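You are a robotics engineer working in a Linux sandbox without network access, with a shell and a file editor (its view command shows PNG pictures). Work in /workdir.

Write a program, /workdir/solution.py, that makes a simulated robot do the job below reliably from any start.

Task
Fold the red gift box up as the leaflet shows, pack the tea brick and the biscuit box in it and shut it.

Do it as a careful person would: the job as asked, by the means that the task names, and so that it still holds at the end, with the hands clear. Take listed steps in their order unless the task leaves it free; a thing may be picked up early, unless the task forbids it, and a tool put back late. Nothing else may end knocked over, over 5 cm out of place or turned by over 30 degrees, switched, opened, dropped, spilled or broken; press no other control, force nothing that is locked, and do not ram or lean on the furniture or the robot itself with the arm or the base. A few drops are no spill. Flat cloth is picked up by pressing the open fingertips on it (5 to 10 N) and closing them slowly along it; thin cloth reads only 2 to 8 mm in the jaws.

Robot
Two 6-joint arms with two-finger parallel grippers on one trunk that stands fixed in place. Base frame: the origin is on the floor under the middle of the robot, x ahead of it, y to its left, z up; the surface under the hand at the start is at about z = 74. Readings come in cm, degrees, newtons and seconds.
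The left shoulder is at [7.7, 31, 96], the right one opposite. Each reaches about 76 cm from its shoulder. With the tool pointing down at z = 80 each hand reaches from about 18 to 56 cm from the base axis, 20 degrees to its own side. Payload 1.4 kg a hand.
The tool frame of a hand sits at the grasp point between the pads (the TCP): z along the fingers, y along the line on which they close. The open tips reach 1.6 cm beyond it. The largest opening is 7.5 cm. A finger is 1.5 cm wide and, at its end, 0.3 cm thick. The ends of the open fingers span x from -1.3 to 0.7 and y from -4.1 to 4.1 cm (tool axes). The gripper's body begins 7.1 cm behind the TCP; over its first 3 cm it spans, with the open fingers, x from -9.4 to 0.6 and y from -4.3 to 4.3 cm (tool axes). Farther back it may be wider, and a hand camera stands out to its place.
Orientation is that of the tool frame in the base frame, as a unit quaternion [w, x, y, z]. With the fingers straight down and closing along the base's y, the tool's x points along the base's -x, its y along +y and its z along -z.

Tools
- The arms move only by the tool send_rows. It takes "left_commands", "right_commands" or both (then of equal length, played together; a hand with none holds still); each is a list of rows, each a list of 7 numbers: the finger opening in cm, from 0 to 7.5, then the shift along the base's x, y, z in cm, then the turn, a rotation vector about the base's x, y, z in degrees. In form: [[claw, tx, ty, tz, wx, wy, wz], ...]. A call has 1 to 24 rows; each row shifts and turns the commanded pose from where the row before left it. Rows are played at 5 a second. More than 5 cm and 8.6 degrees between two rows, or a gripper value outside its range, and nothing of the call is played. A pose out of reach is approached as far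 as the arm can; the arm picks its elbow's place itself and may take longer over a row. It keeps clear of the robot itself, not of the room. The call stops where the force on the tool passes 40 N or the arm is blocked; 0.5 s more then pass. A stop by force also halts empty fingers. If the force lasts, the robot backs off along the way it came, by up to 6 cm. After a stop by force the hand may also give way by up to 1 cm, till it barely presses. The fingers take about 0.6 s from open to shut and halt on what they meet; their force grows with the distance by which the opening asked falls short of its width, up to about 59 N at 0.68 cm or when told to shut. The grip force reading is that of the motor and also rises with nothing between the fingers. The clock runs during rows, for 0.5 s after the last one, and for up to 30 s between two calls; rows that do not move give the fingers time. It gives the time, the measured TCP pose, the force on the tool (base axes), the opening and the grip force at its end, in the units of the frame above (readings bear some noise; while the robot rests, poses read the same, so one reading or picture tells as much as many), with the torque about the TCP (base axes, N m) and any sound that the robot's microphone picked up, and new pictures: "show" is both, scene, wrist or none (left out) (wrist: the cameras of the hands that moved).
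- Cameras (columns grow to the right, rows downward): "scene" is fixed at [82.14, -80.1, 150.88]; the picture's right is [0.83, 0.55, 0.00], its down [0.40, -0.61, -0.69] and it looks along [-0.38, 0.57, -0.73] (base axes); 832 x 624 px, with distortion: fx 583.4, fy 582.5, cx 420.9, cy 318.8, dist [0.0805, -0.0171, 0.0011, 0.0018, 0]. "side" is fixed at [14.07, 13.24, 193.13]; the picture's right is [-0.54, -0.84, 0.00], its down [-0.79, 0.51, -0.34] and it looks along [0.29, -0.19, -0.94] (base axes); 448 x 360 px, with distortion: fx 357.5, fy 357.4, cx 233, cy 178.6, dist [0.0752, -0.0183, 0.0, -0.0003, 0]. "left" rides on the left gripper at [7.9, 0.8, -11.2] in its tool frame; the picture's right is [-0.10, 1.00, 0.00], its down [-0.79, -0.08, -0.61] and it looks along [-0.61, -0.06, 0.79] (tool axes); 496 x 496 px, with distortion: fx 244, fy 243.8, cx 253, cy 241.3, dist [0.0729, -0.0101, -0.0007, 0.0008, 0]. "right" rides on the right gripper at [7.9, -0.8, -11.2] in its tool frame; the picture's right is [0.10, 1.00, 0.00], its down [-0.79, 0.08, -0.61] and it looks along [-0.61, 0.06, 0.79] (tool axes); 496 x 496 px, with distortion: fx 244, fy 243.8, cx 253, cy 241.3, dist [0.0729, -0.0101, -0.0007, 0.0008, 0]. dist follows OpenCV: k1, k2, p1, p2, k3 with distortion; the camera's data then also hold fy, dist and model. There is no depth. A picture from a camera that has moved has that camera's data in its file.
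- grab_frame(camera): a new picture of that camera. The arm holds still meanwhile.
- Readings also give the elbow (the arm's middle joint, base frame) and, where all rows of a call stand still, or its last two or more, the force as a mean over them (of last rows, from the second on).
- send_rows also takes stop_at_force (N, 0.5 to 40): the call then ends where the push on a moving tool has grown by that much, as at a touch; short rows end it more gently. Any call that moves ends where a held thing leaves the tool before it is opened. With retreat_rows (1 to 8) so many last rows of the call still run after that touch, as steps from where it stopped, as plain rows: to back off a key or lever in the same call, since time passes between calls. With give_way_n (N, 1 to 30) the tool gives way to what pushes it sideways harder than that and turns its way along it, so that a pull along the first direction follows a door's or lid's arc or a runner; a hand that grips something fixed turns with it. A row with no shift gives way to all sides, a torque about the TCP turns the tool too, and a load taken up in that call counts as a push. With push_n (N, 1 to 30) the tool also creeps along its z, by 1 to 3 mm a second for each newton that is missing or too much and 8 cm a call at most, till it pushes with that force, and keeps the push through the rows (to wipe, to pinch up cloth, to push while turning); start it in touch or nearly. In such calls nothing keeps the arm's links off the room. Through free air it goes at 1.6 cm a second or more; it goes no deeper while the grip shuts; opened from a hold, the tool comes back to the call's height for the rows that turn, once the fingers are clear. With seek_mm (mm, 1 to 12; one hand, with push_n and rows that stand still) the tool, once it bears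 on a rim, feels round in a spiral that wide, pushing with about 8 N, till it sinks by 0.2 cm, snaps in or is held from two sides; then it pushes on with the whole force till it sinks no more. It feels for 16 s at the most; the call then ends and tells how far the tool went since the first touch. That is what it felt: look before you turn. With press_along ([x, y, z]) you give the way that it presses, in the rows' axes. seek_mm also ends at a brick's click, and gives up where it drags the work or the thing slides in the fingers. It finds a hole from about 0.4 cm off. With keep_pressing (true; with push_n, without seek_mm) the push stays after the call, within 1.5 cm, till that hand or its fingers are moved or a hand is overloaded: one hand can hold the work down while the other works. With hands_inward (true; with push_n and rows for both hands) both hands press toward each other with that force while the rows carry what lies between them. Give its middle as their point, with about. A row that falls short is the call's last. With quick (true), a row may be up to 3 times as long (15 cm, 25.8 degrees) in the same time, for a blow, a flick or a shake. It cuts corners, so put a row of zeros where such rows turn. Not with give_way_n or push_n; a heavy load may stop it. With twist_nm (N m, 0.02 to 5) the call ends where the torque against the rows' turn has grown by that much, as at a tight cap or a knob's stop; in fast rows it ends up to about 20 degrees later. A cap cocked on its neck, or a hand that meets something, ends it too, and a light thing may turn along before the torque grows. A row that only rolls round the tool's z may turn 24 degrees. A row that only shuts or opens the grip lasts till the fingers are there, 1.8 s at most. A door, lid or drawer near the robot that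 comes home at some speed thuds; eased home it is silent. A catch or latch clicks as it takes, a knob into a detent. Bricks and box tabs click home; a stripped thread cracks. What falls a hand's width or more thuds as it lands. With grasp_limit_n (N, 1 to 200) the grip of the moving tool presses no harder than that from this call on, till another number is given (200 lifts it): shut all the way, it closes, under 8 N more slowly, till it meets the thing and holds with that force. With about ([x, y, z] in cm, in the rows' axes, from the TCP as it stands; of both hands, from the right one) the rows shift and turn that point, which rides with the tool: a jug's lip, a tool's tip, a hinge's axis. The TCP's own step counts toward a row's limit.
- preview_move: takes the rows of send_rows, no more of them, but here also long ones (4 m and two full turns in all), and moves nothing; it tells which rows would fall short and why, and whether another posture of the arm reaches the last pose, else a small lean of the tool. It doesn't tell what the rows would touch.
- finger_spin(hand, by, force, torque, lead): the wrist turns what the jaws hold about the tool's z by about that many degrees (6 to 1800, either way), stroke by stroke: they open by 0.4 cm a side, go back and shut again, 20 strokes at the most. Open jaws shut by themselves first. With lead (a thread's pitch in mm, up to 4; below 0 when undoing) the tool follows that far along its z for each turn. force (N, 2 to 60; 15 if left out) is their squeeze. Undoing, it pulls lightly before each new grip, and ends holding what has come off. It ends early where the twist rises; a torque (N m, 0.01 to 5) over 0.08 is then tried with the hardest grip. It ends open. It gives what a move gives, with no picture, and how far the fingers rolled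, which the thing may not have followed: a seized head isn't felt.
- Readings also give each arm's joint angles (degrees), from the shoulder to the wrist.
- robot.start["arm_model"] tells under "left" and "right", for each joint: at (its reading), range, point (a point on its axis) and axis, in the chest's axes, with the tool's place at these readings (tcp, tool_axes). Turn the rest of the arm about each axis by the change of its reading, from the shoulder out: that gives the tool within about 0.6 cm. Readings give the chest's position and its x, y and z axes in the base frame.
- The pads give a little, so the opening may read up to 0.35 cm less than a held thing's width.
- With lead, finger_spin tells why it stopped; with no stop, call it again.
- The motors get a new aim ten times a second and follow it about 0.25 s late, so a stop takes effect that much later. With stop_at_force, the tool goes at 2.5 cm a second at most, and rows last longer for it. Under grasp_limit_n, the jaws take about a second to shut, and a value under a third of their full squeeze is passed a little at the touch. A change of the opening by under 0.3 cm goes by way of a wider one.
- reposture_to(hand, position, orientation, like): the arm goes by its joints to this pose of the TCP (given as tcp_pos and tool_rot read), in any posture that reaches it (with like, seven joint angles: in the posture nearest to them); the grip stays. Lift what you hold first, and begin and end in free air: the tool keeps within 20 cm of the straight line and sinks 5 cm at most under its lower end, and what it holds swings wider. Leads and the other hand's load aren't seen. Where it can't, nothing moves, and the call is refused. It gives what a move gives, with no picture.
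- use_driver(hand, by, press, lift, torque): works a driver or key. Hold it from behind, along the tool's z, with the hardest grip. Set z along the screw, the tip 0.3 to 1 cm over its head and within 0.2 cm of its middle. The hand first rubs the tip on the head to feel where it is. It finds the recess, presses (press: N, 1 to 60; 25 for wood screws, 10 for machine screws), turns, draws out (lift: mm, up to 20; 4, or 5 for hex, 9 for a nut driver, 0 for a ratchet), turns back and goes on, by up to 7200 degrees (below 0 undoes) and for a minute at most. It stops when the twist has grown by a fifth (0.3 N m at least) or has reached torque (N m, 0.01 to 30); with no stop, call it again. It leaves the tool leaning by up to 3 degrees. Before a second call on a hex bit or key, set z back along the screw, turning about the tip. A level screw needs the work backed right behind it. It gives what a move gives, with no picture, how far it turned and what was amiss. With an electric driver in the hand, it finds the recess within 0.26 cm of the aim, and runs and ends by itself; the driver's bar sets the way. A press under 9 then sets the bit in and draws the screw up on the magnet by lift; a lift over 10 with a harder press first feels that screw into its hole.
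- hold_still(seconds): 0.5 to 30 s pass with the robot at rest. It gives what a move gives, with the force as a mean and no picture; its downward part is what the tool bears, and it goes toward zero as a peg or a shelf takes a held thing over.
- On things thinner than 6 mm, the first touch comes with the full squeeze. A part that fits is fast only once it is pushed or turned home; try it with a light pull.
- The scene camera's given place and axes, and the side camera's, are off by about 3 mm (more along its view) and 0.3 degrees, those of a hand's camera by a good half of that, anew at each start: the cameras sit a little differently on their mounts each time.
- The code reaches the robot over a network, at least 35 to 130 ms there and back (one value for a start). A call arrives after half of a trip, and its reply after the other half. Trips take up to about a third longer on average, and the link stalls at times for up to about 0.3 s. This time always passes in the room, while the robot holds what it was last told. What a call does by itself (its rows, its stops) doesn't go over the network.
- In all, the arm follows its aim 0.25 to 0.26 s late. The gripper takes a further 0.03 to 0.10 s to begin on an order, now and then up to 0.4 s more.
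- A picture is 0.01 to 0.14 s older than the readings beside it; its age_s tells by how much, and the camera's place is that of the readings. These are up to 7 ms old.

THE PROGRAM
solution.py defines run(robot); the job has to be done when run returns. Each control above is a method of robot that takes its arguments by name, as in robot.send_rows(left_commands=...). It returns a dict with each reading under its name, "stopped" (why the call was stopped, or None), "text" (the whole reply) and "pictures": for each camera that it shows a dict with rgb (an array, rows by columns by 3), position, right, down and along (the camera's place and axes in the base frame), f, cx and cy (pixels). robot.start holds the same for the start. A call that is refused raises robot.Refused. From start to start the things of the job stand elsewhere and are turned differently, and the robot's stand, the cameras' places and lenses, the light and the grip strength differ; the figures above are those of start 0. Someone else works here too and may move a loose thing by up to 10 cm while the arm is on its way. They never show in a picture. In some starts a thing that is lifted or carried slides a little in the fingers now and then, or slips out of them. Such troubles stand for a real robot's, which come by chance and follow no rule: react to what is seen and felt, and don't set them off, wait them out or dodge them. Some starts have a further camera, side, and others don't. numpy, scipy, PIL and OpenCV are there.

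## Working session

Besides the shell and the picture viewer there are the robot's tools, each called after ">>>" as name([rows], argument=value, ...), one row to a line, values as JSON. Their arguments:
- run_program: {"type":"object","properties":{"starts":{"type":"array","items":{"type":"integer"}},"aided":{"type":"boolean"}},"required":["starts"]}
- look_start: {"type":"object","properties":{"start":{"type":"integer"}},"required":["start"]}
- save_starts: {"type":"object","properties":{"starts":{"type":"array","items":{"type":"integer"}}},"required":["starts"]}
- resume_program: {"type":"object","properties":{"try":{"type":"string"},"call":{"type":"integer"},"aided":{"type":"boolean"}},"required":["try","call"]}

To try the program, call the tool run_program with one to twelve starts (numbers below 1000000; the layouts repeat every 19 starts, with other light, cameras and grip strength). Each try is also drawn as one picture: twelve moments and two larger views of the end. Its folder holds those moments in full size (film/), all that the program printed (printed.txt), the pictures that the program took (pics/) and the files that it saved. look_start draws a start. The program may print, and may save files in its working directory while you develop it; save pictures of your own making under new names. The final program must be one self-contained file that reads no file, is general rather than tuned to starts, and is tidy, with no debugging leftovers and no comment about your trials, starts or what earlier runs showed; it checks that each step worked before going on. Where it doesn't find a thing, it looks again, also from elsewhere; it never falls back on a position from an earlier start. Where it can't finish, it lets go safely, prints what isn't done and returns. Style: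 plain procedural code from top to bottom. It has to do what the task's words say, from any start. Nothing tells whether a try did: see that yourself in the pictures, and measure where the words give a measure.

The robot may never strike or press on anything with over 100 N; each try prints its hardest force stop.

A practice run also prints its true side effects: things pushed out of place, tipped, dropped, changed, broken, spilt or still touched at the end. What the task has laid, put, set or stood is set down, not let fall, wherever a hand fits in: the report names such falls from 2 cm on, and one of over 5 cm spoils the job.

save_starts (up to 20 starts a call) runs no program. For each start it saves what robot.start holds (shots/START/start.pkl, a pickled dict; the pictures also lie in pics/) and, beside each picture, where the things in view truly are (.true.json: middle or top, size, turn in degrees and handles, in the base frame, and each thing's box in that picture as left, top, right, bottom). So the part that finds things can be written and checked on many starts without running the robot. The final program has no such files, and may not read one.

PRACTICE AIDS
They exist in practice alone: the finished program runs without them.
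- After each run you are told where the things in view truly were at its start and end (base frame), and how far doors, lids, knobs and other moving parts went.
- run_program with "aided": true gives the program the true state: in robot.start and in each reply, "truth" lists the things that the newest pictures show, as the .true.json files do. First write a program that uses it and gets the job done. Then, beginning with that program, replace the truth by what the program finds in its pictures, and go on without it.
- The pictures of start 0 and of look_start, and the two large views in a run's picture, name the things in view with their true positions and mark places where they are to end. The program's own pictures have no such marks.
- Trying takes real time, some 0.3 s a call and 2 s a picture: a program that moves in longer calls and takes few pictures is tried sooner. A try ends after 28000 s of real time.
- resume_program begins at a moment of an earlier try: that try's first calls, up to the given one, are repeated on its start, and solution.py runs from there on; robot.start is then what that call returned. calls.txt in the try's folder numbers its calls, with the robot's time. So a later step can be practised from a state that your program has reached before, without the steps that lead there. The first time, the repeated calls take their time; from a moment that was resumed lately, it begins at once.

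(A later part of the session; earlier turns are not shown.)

```bash
cd /workdir; cat dev/find.py dev/dbg.py dev/dry.py dev/L.py
```

```text
# ---------------------------------------------------------------- finding things on the table
ITEMS = {"tea brick": np.array([9.0, 5.2, 2.0]), "biscuit box": np.array([10.5, 4.8, 1.9])}
CELL = 0.5
MAP_X, MAP_Y = np.meshgrid(np.arange(10, 90, CELL), np.arange(-62, 62, CELL), indexing="ij")
CORNERS = np.array([[x, y, z] for x in (-0.5, 0.5) for y in (-0.5, 0.5) for z in (-0.5, 0.5)])


def camera_of(view):
    return view["k"], *view_pose(view, S["x"], np.zeros(6))[:2]


def from_above(view, image, height):
    """An image laid out on the map of the table; zero where the camera does not look."""
    uv, depth = to_pixels(*camera_of(view), np.stack([MAP_X, MAP_Y, np.full_like(MAP_X, TABLE_Z + height)], -1))
    return sample(image, np.clip(uv, -50, 5000)) * (depth > 3)


def evidence(view, name):
    """For each pixel: 1 where it has the thing's colour, -1 where it has not, 0 where the robot may hide it."""
    if name in view:
        return view[name]
    if "wood" not in view:
        table = (MAP_X > 27) & (MAP_X < 75) & (np.abs(MAP_Y) < 52)
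        colours = np.stack([from_above(view, view[key], 0)[table] for key in ("red", "warm", "light")], 1)
        wood = (colours[:, 0] < view["level"] - 0.04) & (colours[:, 1] > view["warm level"]) & (colours[:, 2] > 50)
        view["wood"] = np.median(colours[wood], 0) if wood.sum() > 30 else np.array([0.13, 0.2, 100])
    red, warm = view["red"] - view["wood"][0], view["warm"] - view["wood"][1]
    pale, green = -(red + warm) / 0.12, 0.6 * warm - red
    if name == "tea brick":
        value = (pale - 0.5) / 0.25 - 9 * (np.abs(red - warm) > 0.07)
    elif name == "biscuit box":
        value = (green - 0.105) / 0.04
    else:
        value = (view["red"] - view["level"]) / 0.05
    hidden = ((pale > (0.9 if name == "box" else 1.6)) | (view["light"] < 14)) & (green < 0.105) & (view["red"] < view["level"])
    view[name] = (np.clip(value, -1, 1) * ~hidden).astype(np.float32)
    return view[name]


def best_match(views, name, height, outlines, yaws):
    """The place where flat outlines agree best with the views, and the share of them that is seen there."""
    maps = np.array([from_above(view, evidence(view, name), height) for view in views])
    weights = np.array([0.6 if view["name"] in HANDS else 1.0 for view in views])[:, None, None]
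    merged = np.sum(maps * weights, 0) / np.maximum(np.sum(np.abs(maps) * weights, 0), 0.6)
    half = int(max(np.abs(outline).max() for outline in outlines) * 1.2 / CELL) + 6
    best = (-np.inf, None)
    for yaw in yaws:
        inside = np.zeros((2 * half + 1, 2 * half + 1), np.uint8)
        for outline in outlines:
            cells = np.asarray(outline) @ rot_z(yaw)[:2, :2].T / CELL + half
            cv2.fillPoly(inside, [np.round(cells[:, ::-1] * 8).astype(np.int32)], 1, cv2.LINE_8, 3)
        ring = cv2.dilate(inside, np.ones((11, 11), np.uint8)) - cv2.dilate(inside, np.ones((3, 3), np.uint8))
        kernel = (inside / inside.sum() - ring / ring.sum()) / 2
        score = cv2.filter2D(merged.astype(np.float32), -1, kernel.astype(np.float32), borderType=cv2.BORDER_CONSTANT)
        at = np.unravel_index(np.argmax(score), score.shape)
        if score[at] > best[0]:
            best = (score[at], np.array([MAP_X[at], MAP_Y[at], yaw]))
    return best


def find_blank(views):
    return best_match(views, "box", CARD, [PANELS[name][3] for name in NAMES], np.arange(-88, 89, 4))


def find_item(views, name):
    size = ITEMS[name]
    return best_match(views, name, 0.7 * size[2], [CORNERS[[0, 2, 6, 4], :2] * size[:2]], np.arange(-90, 90, 10))


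def outline_score(camera, image, corners, band):
    """How well a brick with these corners fills its outline in a picture, and nothing outside it."""
    uv, depth = to_pixels(*camera, corners)
    hull = cv2.convexHull(uv.astype(np.float32))[:, 0]
    sides = np.roll(hull, -1, 0) - hull
    lengths = np.linalg.norm(sides, axis=1) + 1e-6
    outward = np.c_[sides[:, 1], -sides[:, 0]] / lengths[:, None]
    outward *= np.sign(np.sum(outward * (hull - hull.mean(0))))
    reach = np.array([-1, -0.6, -0.2, 0.2, 0.6, 1]) * max(band * camera[0][0, 0] / depth.mean(), 2.0)
    points = hull[:, None, None] + sides[:, None, None] * np.linspace(0.04, 0.96, 16)[:, None, None]
    points = points + outward[:, None, None] * reach[:, None]
    values = sample(image, np.clip(points, -50, 5000).reshape(-1, 6, 2)).reshape(len(hull), -1, 6)
    return float(lengths @ np.mean(values * -np.sign(reach), (1, 2)) / lengths.sum())


def fit_item(views, name, pose_of, units):
    """Adjust the figures of which pose_of makes an item's middle and axes. Returns them and their score."""
    pictures = [(camera_of(view), evidence(view, name)) for view in views]

    def misfit(figures, band):
        middle, axes = pose_of(figures * units)
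        corners = middle + (CORNERS * ITEMS[name]) @ axes.T
        return 0.002 * figures @ figures - np.mean([outline_score(*picture, corners, band) for picture in pictures])

    figures = np.zeros(len(units))
    for band in (1.8, 0.8, 0.35):
        simplex = figures + np.vstack([np.zeros(len(units)), np.eye(len(units))]) * band / 2
        result = minimize(misfit, figures, (band,), "Nelder-Mead", options={"initial_simplex": simplex, "xatol": 0.02, "fatol": 0.002})
        figures = result.x
    return figures * units, -result.fun


def refine_item(views, name, spot):
    def lying(change):
        return np.r_[spot[:2] + change[:2], TABLE_Z + ITEMS[name][2] / 2], rot_z(spot[2] + change[2])

    change, score = fit_item(views, name, lying, np.array([1.0, 1.0, 10.0]))
    return score, spot + change


def cover(views, changes):
    """The red that the box would cover with these figures of the state changed, less the rest that it would cover."""
    x = S["x"].copy()
    x[list(changes)] = list(changes.values())
    frames, total = panel_frames(x[PLACE_AT:PLACE_AT + 3], angles(x)), 0.0
    for view in views:
        k, pos, axes = camera_of(view)
        pixel = np.linalg.norm(frames["floor"][1] - pos) / k[0, 0]
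        total += cv2.mean(evidence(view, "box") * box_mask(view, pos, axes, frames))[0] / 255 * view["red"].size * pixel ** 2
    return total

import pickle, time
np.set_printoptions(suppress=True, precision=2, linewidth=200)
LOG = []
SHORT = {"front wall": "F", "back wall": "B", "lid": "lid", "tuck flap": "tuck", "left front ear": "LFe", "left back ear": "LBe",
         "right front ear": "RFe", "right back ear": "RBe", "left outer wall": "Lo", "left wall top": "Lt", "left inner wall": "Li",
         "right outer wall": "Ro", "right wall top": "Rt", "right inner wall": "Ri", "left lid wing": "Lw", "right lid wing": "Rw"}
def truth(reply=None):
    return {t["name"].replace("red gift box ", ""): t for t in (reply or S["reply"]).get("truth", [])}
def tstr(reply=None):
    T = truth(reply); b = T.get("red gift box"); out = ""
    if b: out = "box %s %.0f t%s" % (b["centre"], b["yaw"] + 90, b.get("tilt"))
    return out + " " + " ".join("%s=%.0f" % (SHORT[k], T[k]["now"]) for k in SHORT if k in T and abs(T[k]["now"]) > 1)
def note(reply, tracks):
    LOG.append(dict(t=reply["time_s"], want={h: S["want"][h].copy() for h in HANDS}, drag={h: S["drag"][h].copy() for h in HANDS},
                    aim=dict(S["aim"]), push=dict(S["push"]), gap=dict(S["gap"]), x=S["x"].copy(), cov=S["cov"].copy(), r={**reply, "pictures": {}, "text": ""}))
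    for k in reply:
        if any(w in k for w in ("leant", "sound", "heard", "click")): print("   !", k, reply[k])
def say(tag, *hands):
    r = S["reply"]
    print("#%d %s" % (len(LOG), tag), " ".join("%s %s d%s F%s" % (h[0].upper(), tip_now(h), tip_now(h) - tip_aimed(h), np.round(r.get(h + "_mean force", r[h + "_ft_force"]), 0)) for h in hands), tstr())
def dump():
    pickle.dump(LOG, open("log.pkl", "wb"))
def resume(run, call):
    L = pickle.load(open("/workdir/runs/%s/log.pkl" % run, "rb"))
    e = [l for l in L if abs(l["t"] - S["reply"]["time_s"]) < 0.3][-1] if call is None else L[call - 1]
    for k in ("want", "drag", "aim", "push", "gap", "x", "cov"): S[k] = e[k]
    LOG.extend({**l, "r": {**l["r"], "pictures": {}, "text": ""}} for l in L[:call])
import builtins
OUT = open("log.txt", "w") if "DRY" not in globals() and __name__ not in ("sol", "__main__") else None
def print(*a, **k):
    builtins.print(*a, **k, file=OUT, flush=True)
def run(robot):
    begin(robot)
    try:
        main()
    except Trouble as e:
        print("TROUBLE", e); builtins.print("TROUBLE #%d" % len(LOG), e)
    finally:
        dump()
def calibrate_dev():
    b = truth()["red gift box"]
    S["x"][PLACE_AT:PLACE_AT + 3] = [*b["centre"][:2], b["yaw"] + 90]
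    fit_views([v for v in views_of(S["reply"]) if v["name"] not in HANDS])
    c = np.array([place()[0], place()[1], TABLE_Z])
    for h in HANDS:
        s = SIDE[h]
        for d, o in (((-4, 10, 20), (-40, 5, 0)), ((-8, 4, 12), (0, 10, -15)), ((0, 5, 10), (-100, 10, 15)), ((-4, 10, 20), (-50, 20, 10))):
            swing(rest=1, show="wrist", **{h: (c + np.array(d) * [1, s, 1], tool_axes(o[0] * s, o[1], o[2] * s), 0.0)})
            print(h, "%.2f" % fit_views(views_of(S["reply"])), place(), end="; ")
        swing(**{h: (np.array([30, 30 * s, 96.0]), tool_axes(-30 * s, 10), 0.0)})
    print("\n", S["x"][:18], "\n", S["x"][18:36])
def sync_place(off):
    b = truth()["red gift box"]
    S["x"][PLACE_AT:PLACE_AT + 2] = np.array(b["centre"][:2]) + off
def place_offset():
    return place()[:2] - np.array(truth()["red gift box"]["centre"][:2])
def fine():
    return ' '.join('%s=%.1f' % (SHORT[k], t['now']) for k, t in truth().items() if k in SHORT and abs(t['now']) > .15)
def rep(tag, h, finger=0):
    r = S["reply"]; b = truth().get("red gift box")
    print("#%d" % len(LOG), tag, tip_now(h, finger), "d", tip_now(h, finger) - tip_aimed(h, finger), "F", np.round(rot_z(-place()[2]) @ r[h + "_ft_force"], 0), fine(), b and (b["centre"], b["yaw"] + 90))
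def seen(share):
    if LOG: LOG[-1].update(x=S["x"].copy(), cov=S["cov"].copy())
    T = truth(); a = angles(); b = T.get("red gift box")
    full = {"front": "front wall", "back": "back wall", "lid": "lid", "tuck": "tuck flap"}
    for h in HANDS:
        full.update({h + " " + k: h + " " + v for k, v in (("front ear", "front ear"), ("back ear", "back ear"), ("outer", "outer wall"), ("top", "wall top"), ("inner", "inner wall"), ("wing", "lid wing"))})
    out = ["%s %.0f/%s" % (SHORT[full[n]], a[n], "%.0f" % T[full[n]]["now"] if full[n] in T else "?") for n in a
           if abs(a[n]) > 2.5 or (full[n] in T and abs(T[full[n]]["now"]) > 2.5)]
    print("#%d look %.2f" % (len(LOG), share), np.round(place(), 1), b and (b["centre"][:2], b["yaw"] + 90, b.get("tilt")), " ".join(out))
def first(run, call):
    if "DRY" in globals():
        L = pickle.load(open("/workdir/runs/%s/log.pkl" % run, "rb")); S["reply"] = L[call - 1]["r"]
    resume(run, call)
    if not all(np.linalg.norm(read_pose(LOG[-1]["r"], h)[0] - read_pose(S["reply"], h)[0]) < 0.5 for h in HANDS): print("DIVERGED", LOG[-1]["t"], S["reply"]["time_s"])
QUIET = [False]
def trace(h):
    if not QUIET[0]: print(" #%d %s" % (len(LOG), h[0]), np.round(tip_aimed(h), 1), np.round(tip_now(h) - tip_aimed(h), 1), np.round(rot_z(-place()[2]) @ S["push"][h]), "F", np.round(rot_z(-place()[2]) @ S["reply"][h + "_ft_force"]), "g%.2f" % S["reply"][h + "_finger_gap"], " ".join("%s=%.0f" % (SHORT[k], t["now"]) for k, t in truth().items() if k in SHORT and (not WATCH or SHORT[k] in WATCH) and abs(t["now"]) > 1))
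WATCH = []
def dev(tag, *v):
    if not QUIET[0] or tag != "pry": print("  ", tag, *np.round(v, 1), " ".join("%s=%.0f" % (SHORT[k], t["now"]) for k, t in truth().items() if k in SHORT and (not WATCH or SHORT[k] in WATCH) and abs(t["now"]) > 1), (truth().get("red gift box") or {}).get("tilt") or "")
def item_seen(name, score, spot):
    t = truth().get(name)
    print("#%d %s %.2f" % (len(LOG), name, score), np.round(spot, 1), t and np.round([*(spot[:2] - t["centre"][:2]), (spot[2] - t["yaw"] + 90) % 180 - 90], 1))
def item_at(name):
    t = truth().get(name)
    print(name, t and (to_box(np.array(t["centre"])), t["yaw"], t.get("tilt")))
def mark(tag):
    print("==", tag, "#%d t=%.0f" % (len(LOG), S["reply"]["time_s"]))
EASED = {}
def eased(hand, q, err):
    import sys
    f = sys._getframe(3)
    while f.f_code.co_name in ("move", "swing", "nudge") or f.f_code.co_name.startswith("<"): f = f.f_back
    key = (f.f_code.co_name, f.f_lineno, hand)
    if err > EASED.get(key, (0.5,))[0] + 1: print("   eased", *key, np.round(q), round(err, 1))
    EASED[key] = max(EASED.get(key, (0,)), (round(err, 1), tuple(int(v) for v in q)))
# kinematic dry run of solution.py: python3 dev/dry.py [start]
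import cv2,sys,pickle,numpy as np,os,json,glob,io,contextlib
sys.path.insert(0,'/workdir/dev'); import common
os.makedirs('/tmp/dry',exist_ok=True); os.chdir('/tmp/dry')
G={'__name__':'sol'}; exec(compile(open('/workdir/solution.py').read(),'solution.py','exec'),G)
st=int(sys.argv[1]) if len(sys.argv)>1 else 18
S=G['S']; HANDS=G['HANDS']
names=['upper']*len(G['UPPER_ARM'])+['fore']*len(G['FOREARM'])+['wrist']*len(G['WRIST_BALLS'])+['grip']*len(G['GRIPPER'])+['finger']*200
class Mock:
    class Refused(Exception): pass
    def __init__(s):
        s.start=common.load(st); s.start['truth']=list(common.truth(st).values()); s.n=0; s.cmd=None
    def hold_still(s,seconds):
        r=dict(S['reply']); r['time_s']+=seconds; return r
    def send_rows(s,show='none',**k):
        rows={h:np.array(k.get(h+'_commands',[])) for h in HANDS}; n=max(len(v) for v in rows.values())
        if s.cmd is None: s.cmd=AIM0
        w0=names.index('wrist')
        for i in range(n):
            B=[]
            for h in HANDS:
                p,t=s.cmd[h]
                if len(rows[h]): s.cmd[h]=p,t=p+rows[h][i,1:4],G['turned'](rows[h][i,4:])@t
                q=G['inverse'](h,p,t); B.append(G['arm_balls'](h,q,rows[h][i,0] if len(rows[h]) else S['gap'][h]))
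                b=B[-1][w0:]; d=np.hypot(np.maximum(b[:,0]-16,0),np.maximum(b[:,2]-84,0))-b[:,3]
                if d.min()<2.2: W['CMDBEAM',SRC[0]]=min(W.get(('CMDBEAM',SRC[0]),(99,)),(round(d.min(),1),h,names[w0+d.argmin()],i))
                if G['joint_room'](q)<-1.5: W['CMDLIM',SRC[0]]=(-9,h,np.round(q))
            d=np.linalg.norm(B[0][:,None,:3]-B[1][None,:,:3],axis=2)-B[0][:,None,3]-B[1][None,:,3]
            u,v=np.unravel_index(d.argmin(),d.shape)
            if d.min()<2.0: W['CMD',SRC[0]]=min(W.get(('CMD',SRC[0]),(99,)),(round(d.min(),1),names[u],names[v],i))
        s.n+=1; r=dict(S['reply']); r['pictures']={}; r['stopped']=None
        for h in HANDS:
            q=S['want'][h]; p,t=G['forward'](h,q); x,y,z,w=G['Rot'].from_matrix(t).as_quat()
            r[h+'_tcp_pos']=p; r[h+'_tool_rot']=[w,x,y,z]; r[h+'_joint angles']=np.insert(q,2,0); r[h+'_finger_gap']=S['gap'][h]
        r['time_s']+=0.6+0.2*len(k.get('left_commands',k.get('right_commands')))
        return r
play0=G['play']; W={}; SRC=['']; AIM0={}
def play(tracks,*a,**k):
    n=len(next(iter(tracks.values()))); worst=(99,); low=(99,); beam=(99,)
    for i in range(n):
        B=[]
        for h in HANDS:
            q,g=tracks[h][i][:2] if h in tracks else (S['want'][h],S['gap'][h])
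            b=G['arm_balls'](h,q+G['joint_slack'](h,q,S['x']),g); R,t=G['arm_mount'](h,S['x']); b[:,:3]=b[:,:3]@R.T+t; B.append(b)
            z=b[:,2]-b[:,3]-74; j=z.argmin(); nf=names.index('finger')
            if sys._getframe(1).f_code.co_name=='swing' and h in tracks and z.min()<3: W['DIP',str(sys._getframe(2).f_lineno)]=(round(z.min(),1),h,i,n)
            j=z[:nf].argmin(); low=min(low,(round(z[j],1),h,names[j],i))
            w=names.index('wrist'); d=np.hypot(np.maximum(b[w:,0]-16,0),np.maximum(b[w:,2]-84,0))-b[w:,3]; beam=min(beam,(round(d.min(),1),h,names[w+d.argmin()],i))
        d=np.linalg.norm(B[0][:,None,:3]-B[1][None,:,:3],axis=2)-B[0][:,None,3]-B[1][None,:,3]
        u,v=np.unravel_index(d.argmin(),d.shape); worst=min(worst,(round(d.min(),1),names[u],names[v],i))
    cards={}
    fr=G['panel_frames'](G['place'](),G['angles']())
    for h in tracks:
      for q,g,_ in tracks[h][::-3][:3]:
        b=true_balls(h,q,g); tcp,tool=G['true_chain'](h,q,S['x'])[2:]; far=np.nonzero(((b[:,:3]-tcp)@tool[:,2]<-1.5))[0]
        for nm,(R,t) in fr.items():
            loc=(b[far,:3]-t)@R; poly=np.array(G['PANELS'][nm][3],np.float32)
            for j in np.nonzero(abs(loc[:,2])<b[far,3]+1.5)[0]:
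                o=max(0,-cv2.pointPolygonTest(poly,(float(loc[j,0]),float(loc[j,1])),True)); d=np.hypot(o,loc[j,2])-b[far[j],3]-.15
                if names[far[j]]=='finger' and nm.startswith(h) and any(w in nm for w in ('ear','outer','top','inner')): continue
                cards[nm]=min(cards.get(nm,(99,)),(round(d,1),h,names[far[j]],nm,round(G['angles']().get(nm,0))))
    card=min(cards.values(),default=(99,))
    fr=sys._getframe(2)
    while fr.f_code.co_name in ('press','nudge','play2'): fr=fr.f_back
    line=fr.f_lineno; src=open('/workdir/solution.py').read().split('\n')[line-1].strip()[:70]
    SRC[0]=src
    if not AIM0: AIM0.update(S['aim'])
    for tag,v,lim in (('ARMS',worst,2.5),('TABLE',low,1.0),('BEAM',beam,3.0),('CARD',card,0.8)):
        if v[0]<lim: W[tag,src]=min(W.get((tag,src),(99,)),(*v,'of',n))
    return play0(tracks,*a,**k)
G['play']=play
HOLD=[]; press0=G['press']; play1=play
def press(hand,point,lean,force,*a,**k):
    press0(hand,point,lean,force,*a,**k); HOLD.append(dict(hand=hand,point=point,lean=lean,force=force,q=S['want'][hand].copy(),x=S['x'].copy(),B=[],fr=[G['panel_frames'](G['place'](),G['angles']())]))
def play2(tracks,*a,**k):
    if HOLD and np.allclose(HOLD[-1]['q'],S['want'][HOLD[-1]['hand']]) and HOLD[-1]['hand'] not in tracks:
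        for h,tr in tracks.items():
            for q,g,f in tr[::-4]: HOLD[-1]['B'].append(true_balls(h,q,g))
        HOLD[-1]['fr'].append(G['panel_frames'](G['place'](),G['angles']()))
    return play1(tracks,*a,**k)
def true_balls(h,q,g):
    b=G['arm_balls'](h,q+G['joint_slack'](h,q,S['x']),g); R,t=G['arm_mount'](h,S['x']); b[:,:3]=b[:,:3]@R.T+t; return b
def card_points(fr):
    out=[]
    for nm,(R,t) in fr.items():
        poly=np.array(G['PANELS'][nm][3],np.float32); lo,hi=poly.min(0),poly.max(0)
        g=[(x,y,0) for x in np.linspace(lo[0],hi[0],int((hi[0]-lo[0])/1)+2) for y in np.linspace(lo[1],hi[1],int((hi[1]-lo[1])/1)+2) if cv2.pointPolygonTest(poly,(float(x),float(y)),True)>-.05]
        p=np.array(g)@R.T+t; out.append(p[p[:,2]>74.6])
    return np.vstack(out)
def search():
    from scipy.spatial import cKDTree
    for H in HOLD:
        S['x']=H['x']
        if os.environ.get('PT') and abs(H['point'][0]-float(os.environ['PT']))>.7: continue
        if H['point'][0]<-8:
            c=G['to_base']((-5.9,0,.15)); Rz=G['rot_z'](G['place']()[2]); f0=H['fr'][0]; H['fr']=[]
            for a in (30,48):
                R=Rz@G['rot_y'](-a)@Rz.T
                H['fr']+=[{n:(R@r,c+R@(t-c)) for n,(r,t) in f0.items() if 'front' not in n}]*2
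        h=H['hand']; B=np.unique(np.round(np.vstack(H['B'])*2)/2,axis=0); trees=[(r,cKDTree(B[B[:,3]==r,:3])) for r in np.unique(B[:,3])]
        ct=cKDTree(np.vstack([card_points(f) for f in H['fr'][::2]]+[[[0,0,0]]])); res=[]; w=names.index('wrist'); nf=names.index('finger')
        def score(lean):
            wp=G['way']((*H['point'],.5),lean); q=G['joints_for'](h,*wp[:2]); room=G['joint_room'](q)
            if room<5: return None
            b=true_balls(h,q,0); far=(b[:,:3]-wp[0])@wp[1][:,2]<-1.5
            arms=min((t.query(b[:,:3])[0]-r-b[:,3]).min() for r,t in trees); card=(ct.query(b[far,:3])[0]-b[far,3]).min()
            c=G['arm_balls'](h,q+G['lead_for'](h,q,np.array([0,0,-H['force']])),0); beam=min((np.hypot(np.maximum(u[w:,0]-16,0),np.maximum(u[w:,2]-84,0))-u[w:,3]).min() for u in (b,c)); tab=(b[:nf,2]-b[:nf,3]-74).min()
            tilt=np.degrees(np.arccos(-wp[1][2,2]))
            return (round(min(arms-3,(card-1.2)*1.5,beam-3.2,tab-1.5,2)-tilt/60,2),lean,np.round([arms,card,beam,tab,room],1))
        for yaw in range(-150,151,15):
            for p in range(-30,41,10):
                for r in range(-40,41,10):
                    v=score((yaw,p,r)) if np.hypot(p,r)<46 else None
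                    if v: res.append(v)
        res.sort(key=lambda v:-v[0]); print(h,H['point'],'now',score(H['lean']),*[score(eval(l)) for l in os.environ.get('LEANS','').split()],'\n    best',*res[:8],sep='\n')
if '-h' in sys.argv: G['press']=press; G['play']=play2
G['fit_views']=lambda views,**k:1.0
G['DRY']=True; G['cover']=lambda v,c:0.0
TR=common.truth(st); rng=np.random.default_rng(int(os.environ.get('SEED',0))); JIT=float(os.environ.get('JIT',0))
def jit():
    a=rng.uniform(0,6.283); return JIT*np.array([np.cos(a),np.sin(a),0])
B0=np.array([*TR['red gift box']['centre'][:2],TR['red gift box']['yaw']+90])+jit()*float(os.environ.get('BJ',0))
I0={n:np.array([*TR[n]['centre'][:2],TR[n]['yaw']])+jit() for n in G['ITEMS']}
G['find_blank']=lambda v:(0.9,B0)
G['find_item']=lambda v,n:(0.9,I0[n])
G['refine_item']=lambda v,n,s:(0.9,s.copy())
G['holding']=lambda n:True; G['lie_in_hand']=lambda n,v:np.array([.4,0,0])
if os.path.exists('/workdir/dev/drymock.py'): exec(open('/workdir/dev/drymock.py').read())
CAL=float(os.environ.get('CAL',0))
if CAL:
    begin0=G['begin']
    def begin(r):
        begin0(r); sd=np.sqrt(np.diag(S['cov']))[:36]*np.tile([.6,.6,.6,1,1,1,.7,.6,.6]+[.5]*9,2); S['x'][:36]=CAL*np.clip(rng.normal(size=36),-1.8,1.8)*sd
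    G['begin']=begin; G['WORK_PLACE']=G['WORK_PLACE']+CAL*rng.uniform(-1,1,3)*[.9,.9,2.5]
m=Mock(); buf=io.StringIO()
with contextlib.redirect_stdout(buf): G['run'](m)
for l in buf.getvalue().split('\n'):
    if 'TROUBLE' in l or ': ' in l or '-v' in sys.argv: print(l)
print('dry calls',m.n,'time',round(S['reply']['time_s']))
for (tag,src),v in [kv for kv in sorted(W.items(),key=lambda kv:kv[1][0]) if '-f' in sys.argv or not (kv[0][0]=='CARD' and kv[1][2]=='finger')][:10]: print(tag,*v,'|',src)
if '-h' in sys.argv: search()

for k,v in G['EASED'].items():
    if v[0]>1.5: print('EASED',*k,*v)
import sys; sys.path.insert(0,'/workdir/dev')
for f in ('k','v','est','find','mot','shape','steps','front','pack','dbg'): exec(open(f'/workdir/dev/{f}.py').read())
from common import load,montage,loadpic
def getlog(run): return pickle.load(open(f'/workdir/runs/{run}/log.pkl','rb'))
def setstate(e):
    for k in ("want", "drag", "aim", "push", "gap", "x", "cov"): S[k] = e[k]
    S['reply']=e['r']
class R_: pass
def start_state(st):
    r=R_(); r.start=load(st%19); begin(r)
def entry_for(L,run,n):
    """log entry of picture number n, with its pictures put back"""
    import glob,os
    pics={os.path.basename(f)[4:-4]:loadpic(f[:-4]) for f in glob.glob(f'/workdir/runs/{run}/pics/{n:03d}_*.png')}
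    h=next(k for k in pics if k in HANDS)
    def d(l):
        p,t=read_pose(l['r'],h); return np.linalg.norm(p+t@[7.9,.8*SIDE[h],-11.2]-pics[h]['position'])
    c=[i for i,l in enumerate(L) if d(l)<0.12]; i=min(c,key=lambda i:abs(i+1-n))
    return i,dict(L[i],r=dict(L[i]['r'],pictures=pics))
def picture_map(L,run):
    """call number -> picture number"""
    import glob,os,json
    out={}; last=-1
    nums=sorted({int(os.path.basename(f)[:3]) for f in glob.glob(f'/workdir/runs/{run}/pics/*.png')})
    for n in nums[1:]:
        cams={h:json.load(open(f'/workdir/runs/{run}/pics/{n:03d}_{h}.json'))['position'] for h in HANDS if os.path.exists(f'/workdir/runs/{run}/pics/{n:03d}_{h}.json')}
        for i in range(last+1,len(L)):
            if all(np.linalg.norm(read_pose(L[i]['r'],h)[0]+read_pose(L[i]['r'],h)[1]@[7.9,.8*SIDE[h],-11.2]-c)<0.15 for h,c in cams.items()):
                out[i+1]=n; last=i; break
    return out
def with_pics(L,run,call,M):
    import glob,os
    pics={os.path.basename(f)[4:-4]:loadpic(f[:-4]) for f in glob.glob(f'/workdir/runs/{run}/pics/{M[call]:03d}_*.png')}
    setstate(dict(L[call-1],r=dict(L[call-1]['r'],pictures=pics))); S['x']=S['x'].copy(); S['cov']=S['cov'].copy()
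    return views_of(S['reply'])
def overlay(V,name='box',crop=True):
    ims=[]
    for v in V:
        k,pos,axes=camera_of(v); m=box_mask(v,pos,axes,panel_frames(place(),angles())); im=np.clip(v['rgb']*1.3,0,255).astype(np.uint8); ev=evidence(v,name)
        e=np.stack([np.clip(ev,0,1)*255,np.clip(-ev,0,1)*120,np.clip(-ev,0,1)*120],-1).astype(np.uint8)
        for a in (im,e): cv2.drawContours(a,cv2.findContours(m,cv2.RETR_LIST,cv2.CHAIN_APPROX_NONE)[0],-1,(0,255,0),1)
        ys,xs=np.nonzero(m)
        if crop and len(ys):
            c=(ys.min()+ys.max())//2,(xs.min()+xs.max())//2; r=max(np.ptp(ys),np.ptp(xs))//2+30
            im,e=[cv2.resize(cv2.copyMakeBorder(a,400,400,400,400,0)[c[0]+400-r:c[0]+400+r,c[1]+400-r:c[1]+400+r],(300,300),interpolation=cv2.INTER_AREA) for a in (im,e)]
        ims.append(np.vstack([im,e]))
    return ims
```

```bash
cd /workdir; cat dev/e7.py; cp dev/steps.py dev/steps_062.py; grep -n "pry\|==" runs/062_start44/log.txt | tail -60
```

```text
V = dict(lean=9, rot=0.33, yaw=7, pitch=7)
def edge_way(hand, x, crease, r, angle, force=(0, 0), out=0.0, z0=0.0, drag=NO_FORCE):
    s = SIDE[hand]
    point = (x, s * (crease + r * np.cos(angle * RAD) + out), z0 + r * np.sin(angle * RAD))
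    stretch = np.clip(np.linalg.norm(to_base(point)[:2] - (6, 30 * s)) - 48, 0, 15)
    tool = rot_x(s * V['rot'] * angle) @ tool_axes(V['yaw'] * s, V['pitch'] + 0.22 * angle + 2 * stretch, -V['lean'] * s)
    return way(point, tool, 3.4, int(s), np.array([0, -s * force[0], force[1]]) + drag, PAD)
def flaps():
    T = truth()
    return [sum(T.get(h + ' ' + n, {'now': np.nan})['now'] for n in ('outer wall', 'wall top', 'inner wall')) for h in HANDS]
def pry_test(squeezes, x=0, crease=16.7, r=6.65, lift=3.3, knee=40, angle=29):
    def edge(hand, a, force):
        return edge_way(hand, x, crease, r, a, force, 0.0, z0[hand])
    def load(a, squeeze=9):
        return squeeze, min(lift, 0.6 + a * lift / knee) / np.cos(a * RAD) - squeeze * np.tan(a * RAD)
    swing(**over_ends(x, crease + r))
    land_at_ends(x, crease + r)
    move(3, 1, **both(lambda h: [edge_way(h, x, crease, r, 0, (inward, -5)) for inward in (4, 9)]))
    z0 = both(lambda h: edge_tip(h)[2])
    asked, got = both(lambda h: 0.0), both(lambda h: 0.0)
    out = []
    for N in [9] * 4 + list(squeezes):
        for h in HANDS:
            asked[h] += np.clip(0.7 * (angle - got[h]), -8, 8)
        move(3, 1, **both(lambda h: edge(h, asked[h], load(got[h], N))))
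        got = both(lambda h: np.degrees(np.arcsin(np.clip((edge_tip(h)[2] - z0[h]) / r, 0, 1))))
        out.append("%g:%.0f/%.0f" % (N, *flaps()))
        if edge_tip("left")[1] - edge_tip("right")[1] < sum(crease + r * np.cos(got[h] * RAD) for h in HANDS) - 2.2 or min(flaps()) < min(got.values()) - 12:
            out.append("SLIP L%s R%s" % (np.round(edge_tip('left'), 1), np.round(edge_tip('right'), 1)))
            break
    print("T", list(V.values()), *out[2:])
    move(3, **both(lambda h: [edge(h, got[h] - 15, load(got[h] - 15)), edge(h, got[h] - 15, (0, 0))]))
    leave_ends(x, crease + r)
def main():
    WATCH[:]=[]; QUIET[0]=False
    locate_blank()
    for h in HANDS: calibrate(h)
    for n in ITEMS: handle(park, n)
    base = dict(V); down = (8, 7, 6, 5, 4.2, 3.5)
    for change, sq in (({}, down), (dict(rot=0.0), down), (dict(rot=0.8), down), (dict(lean=1), down), (dict(lean=18), down), (dict(yaw=0, pitch=0), down), (dict(yaw=20), down), ({}, (10.5, 12, 13.5, 15))):
        V.update(base); bring_blank(); V.update(change)
        pry_test(sq)
        look()
```

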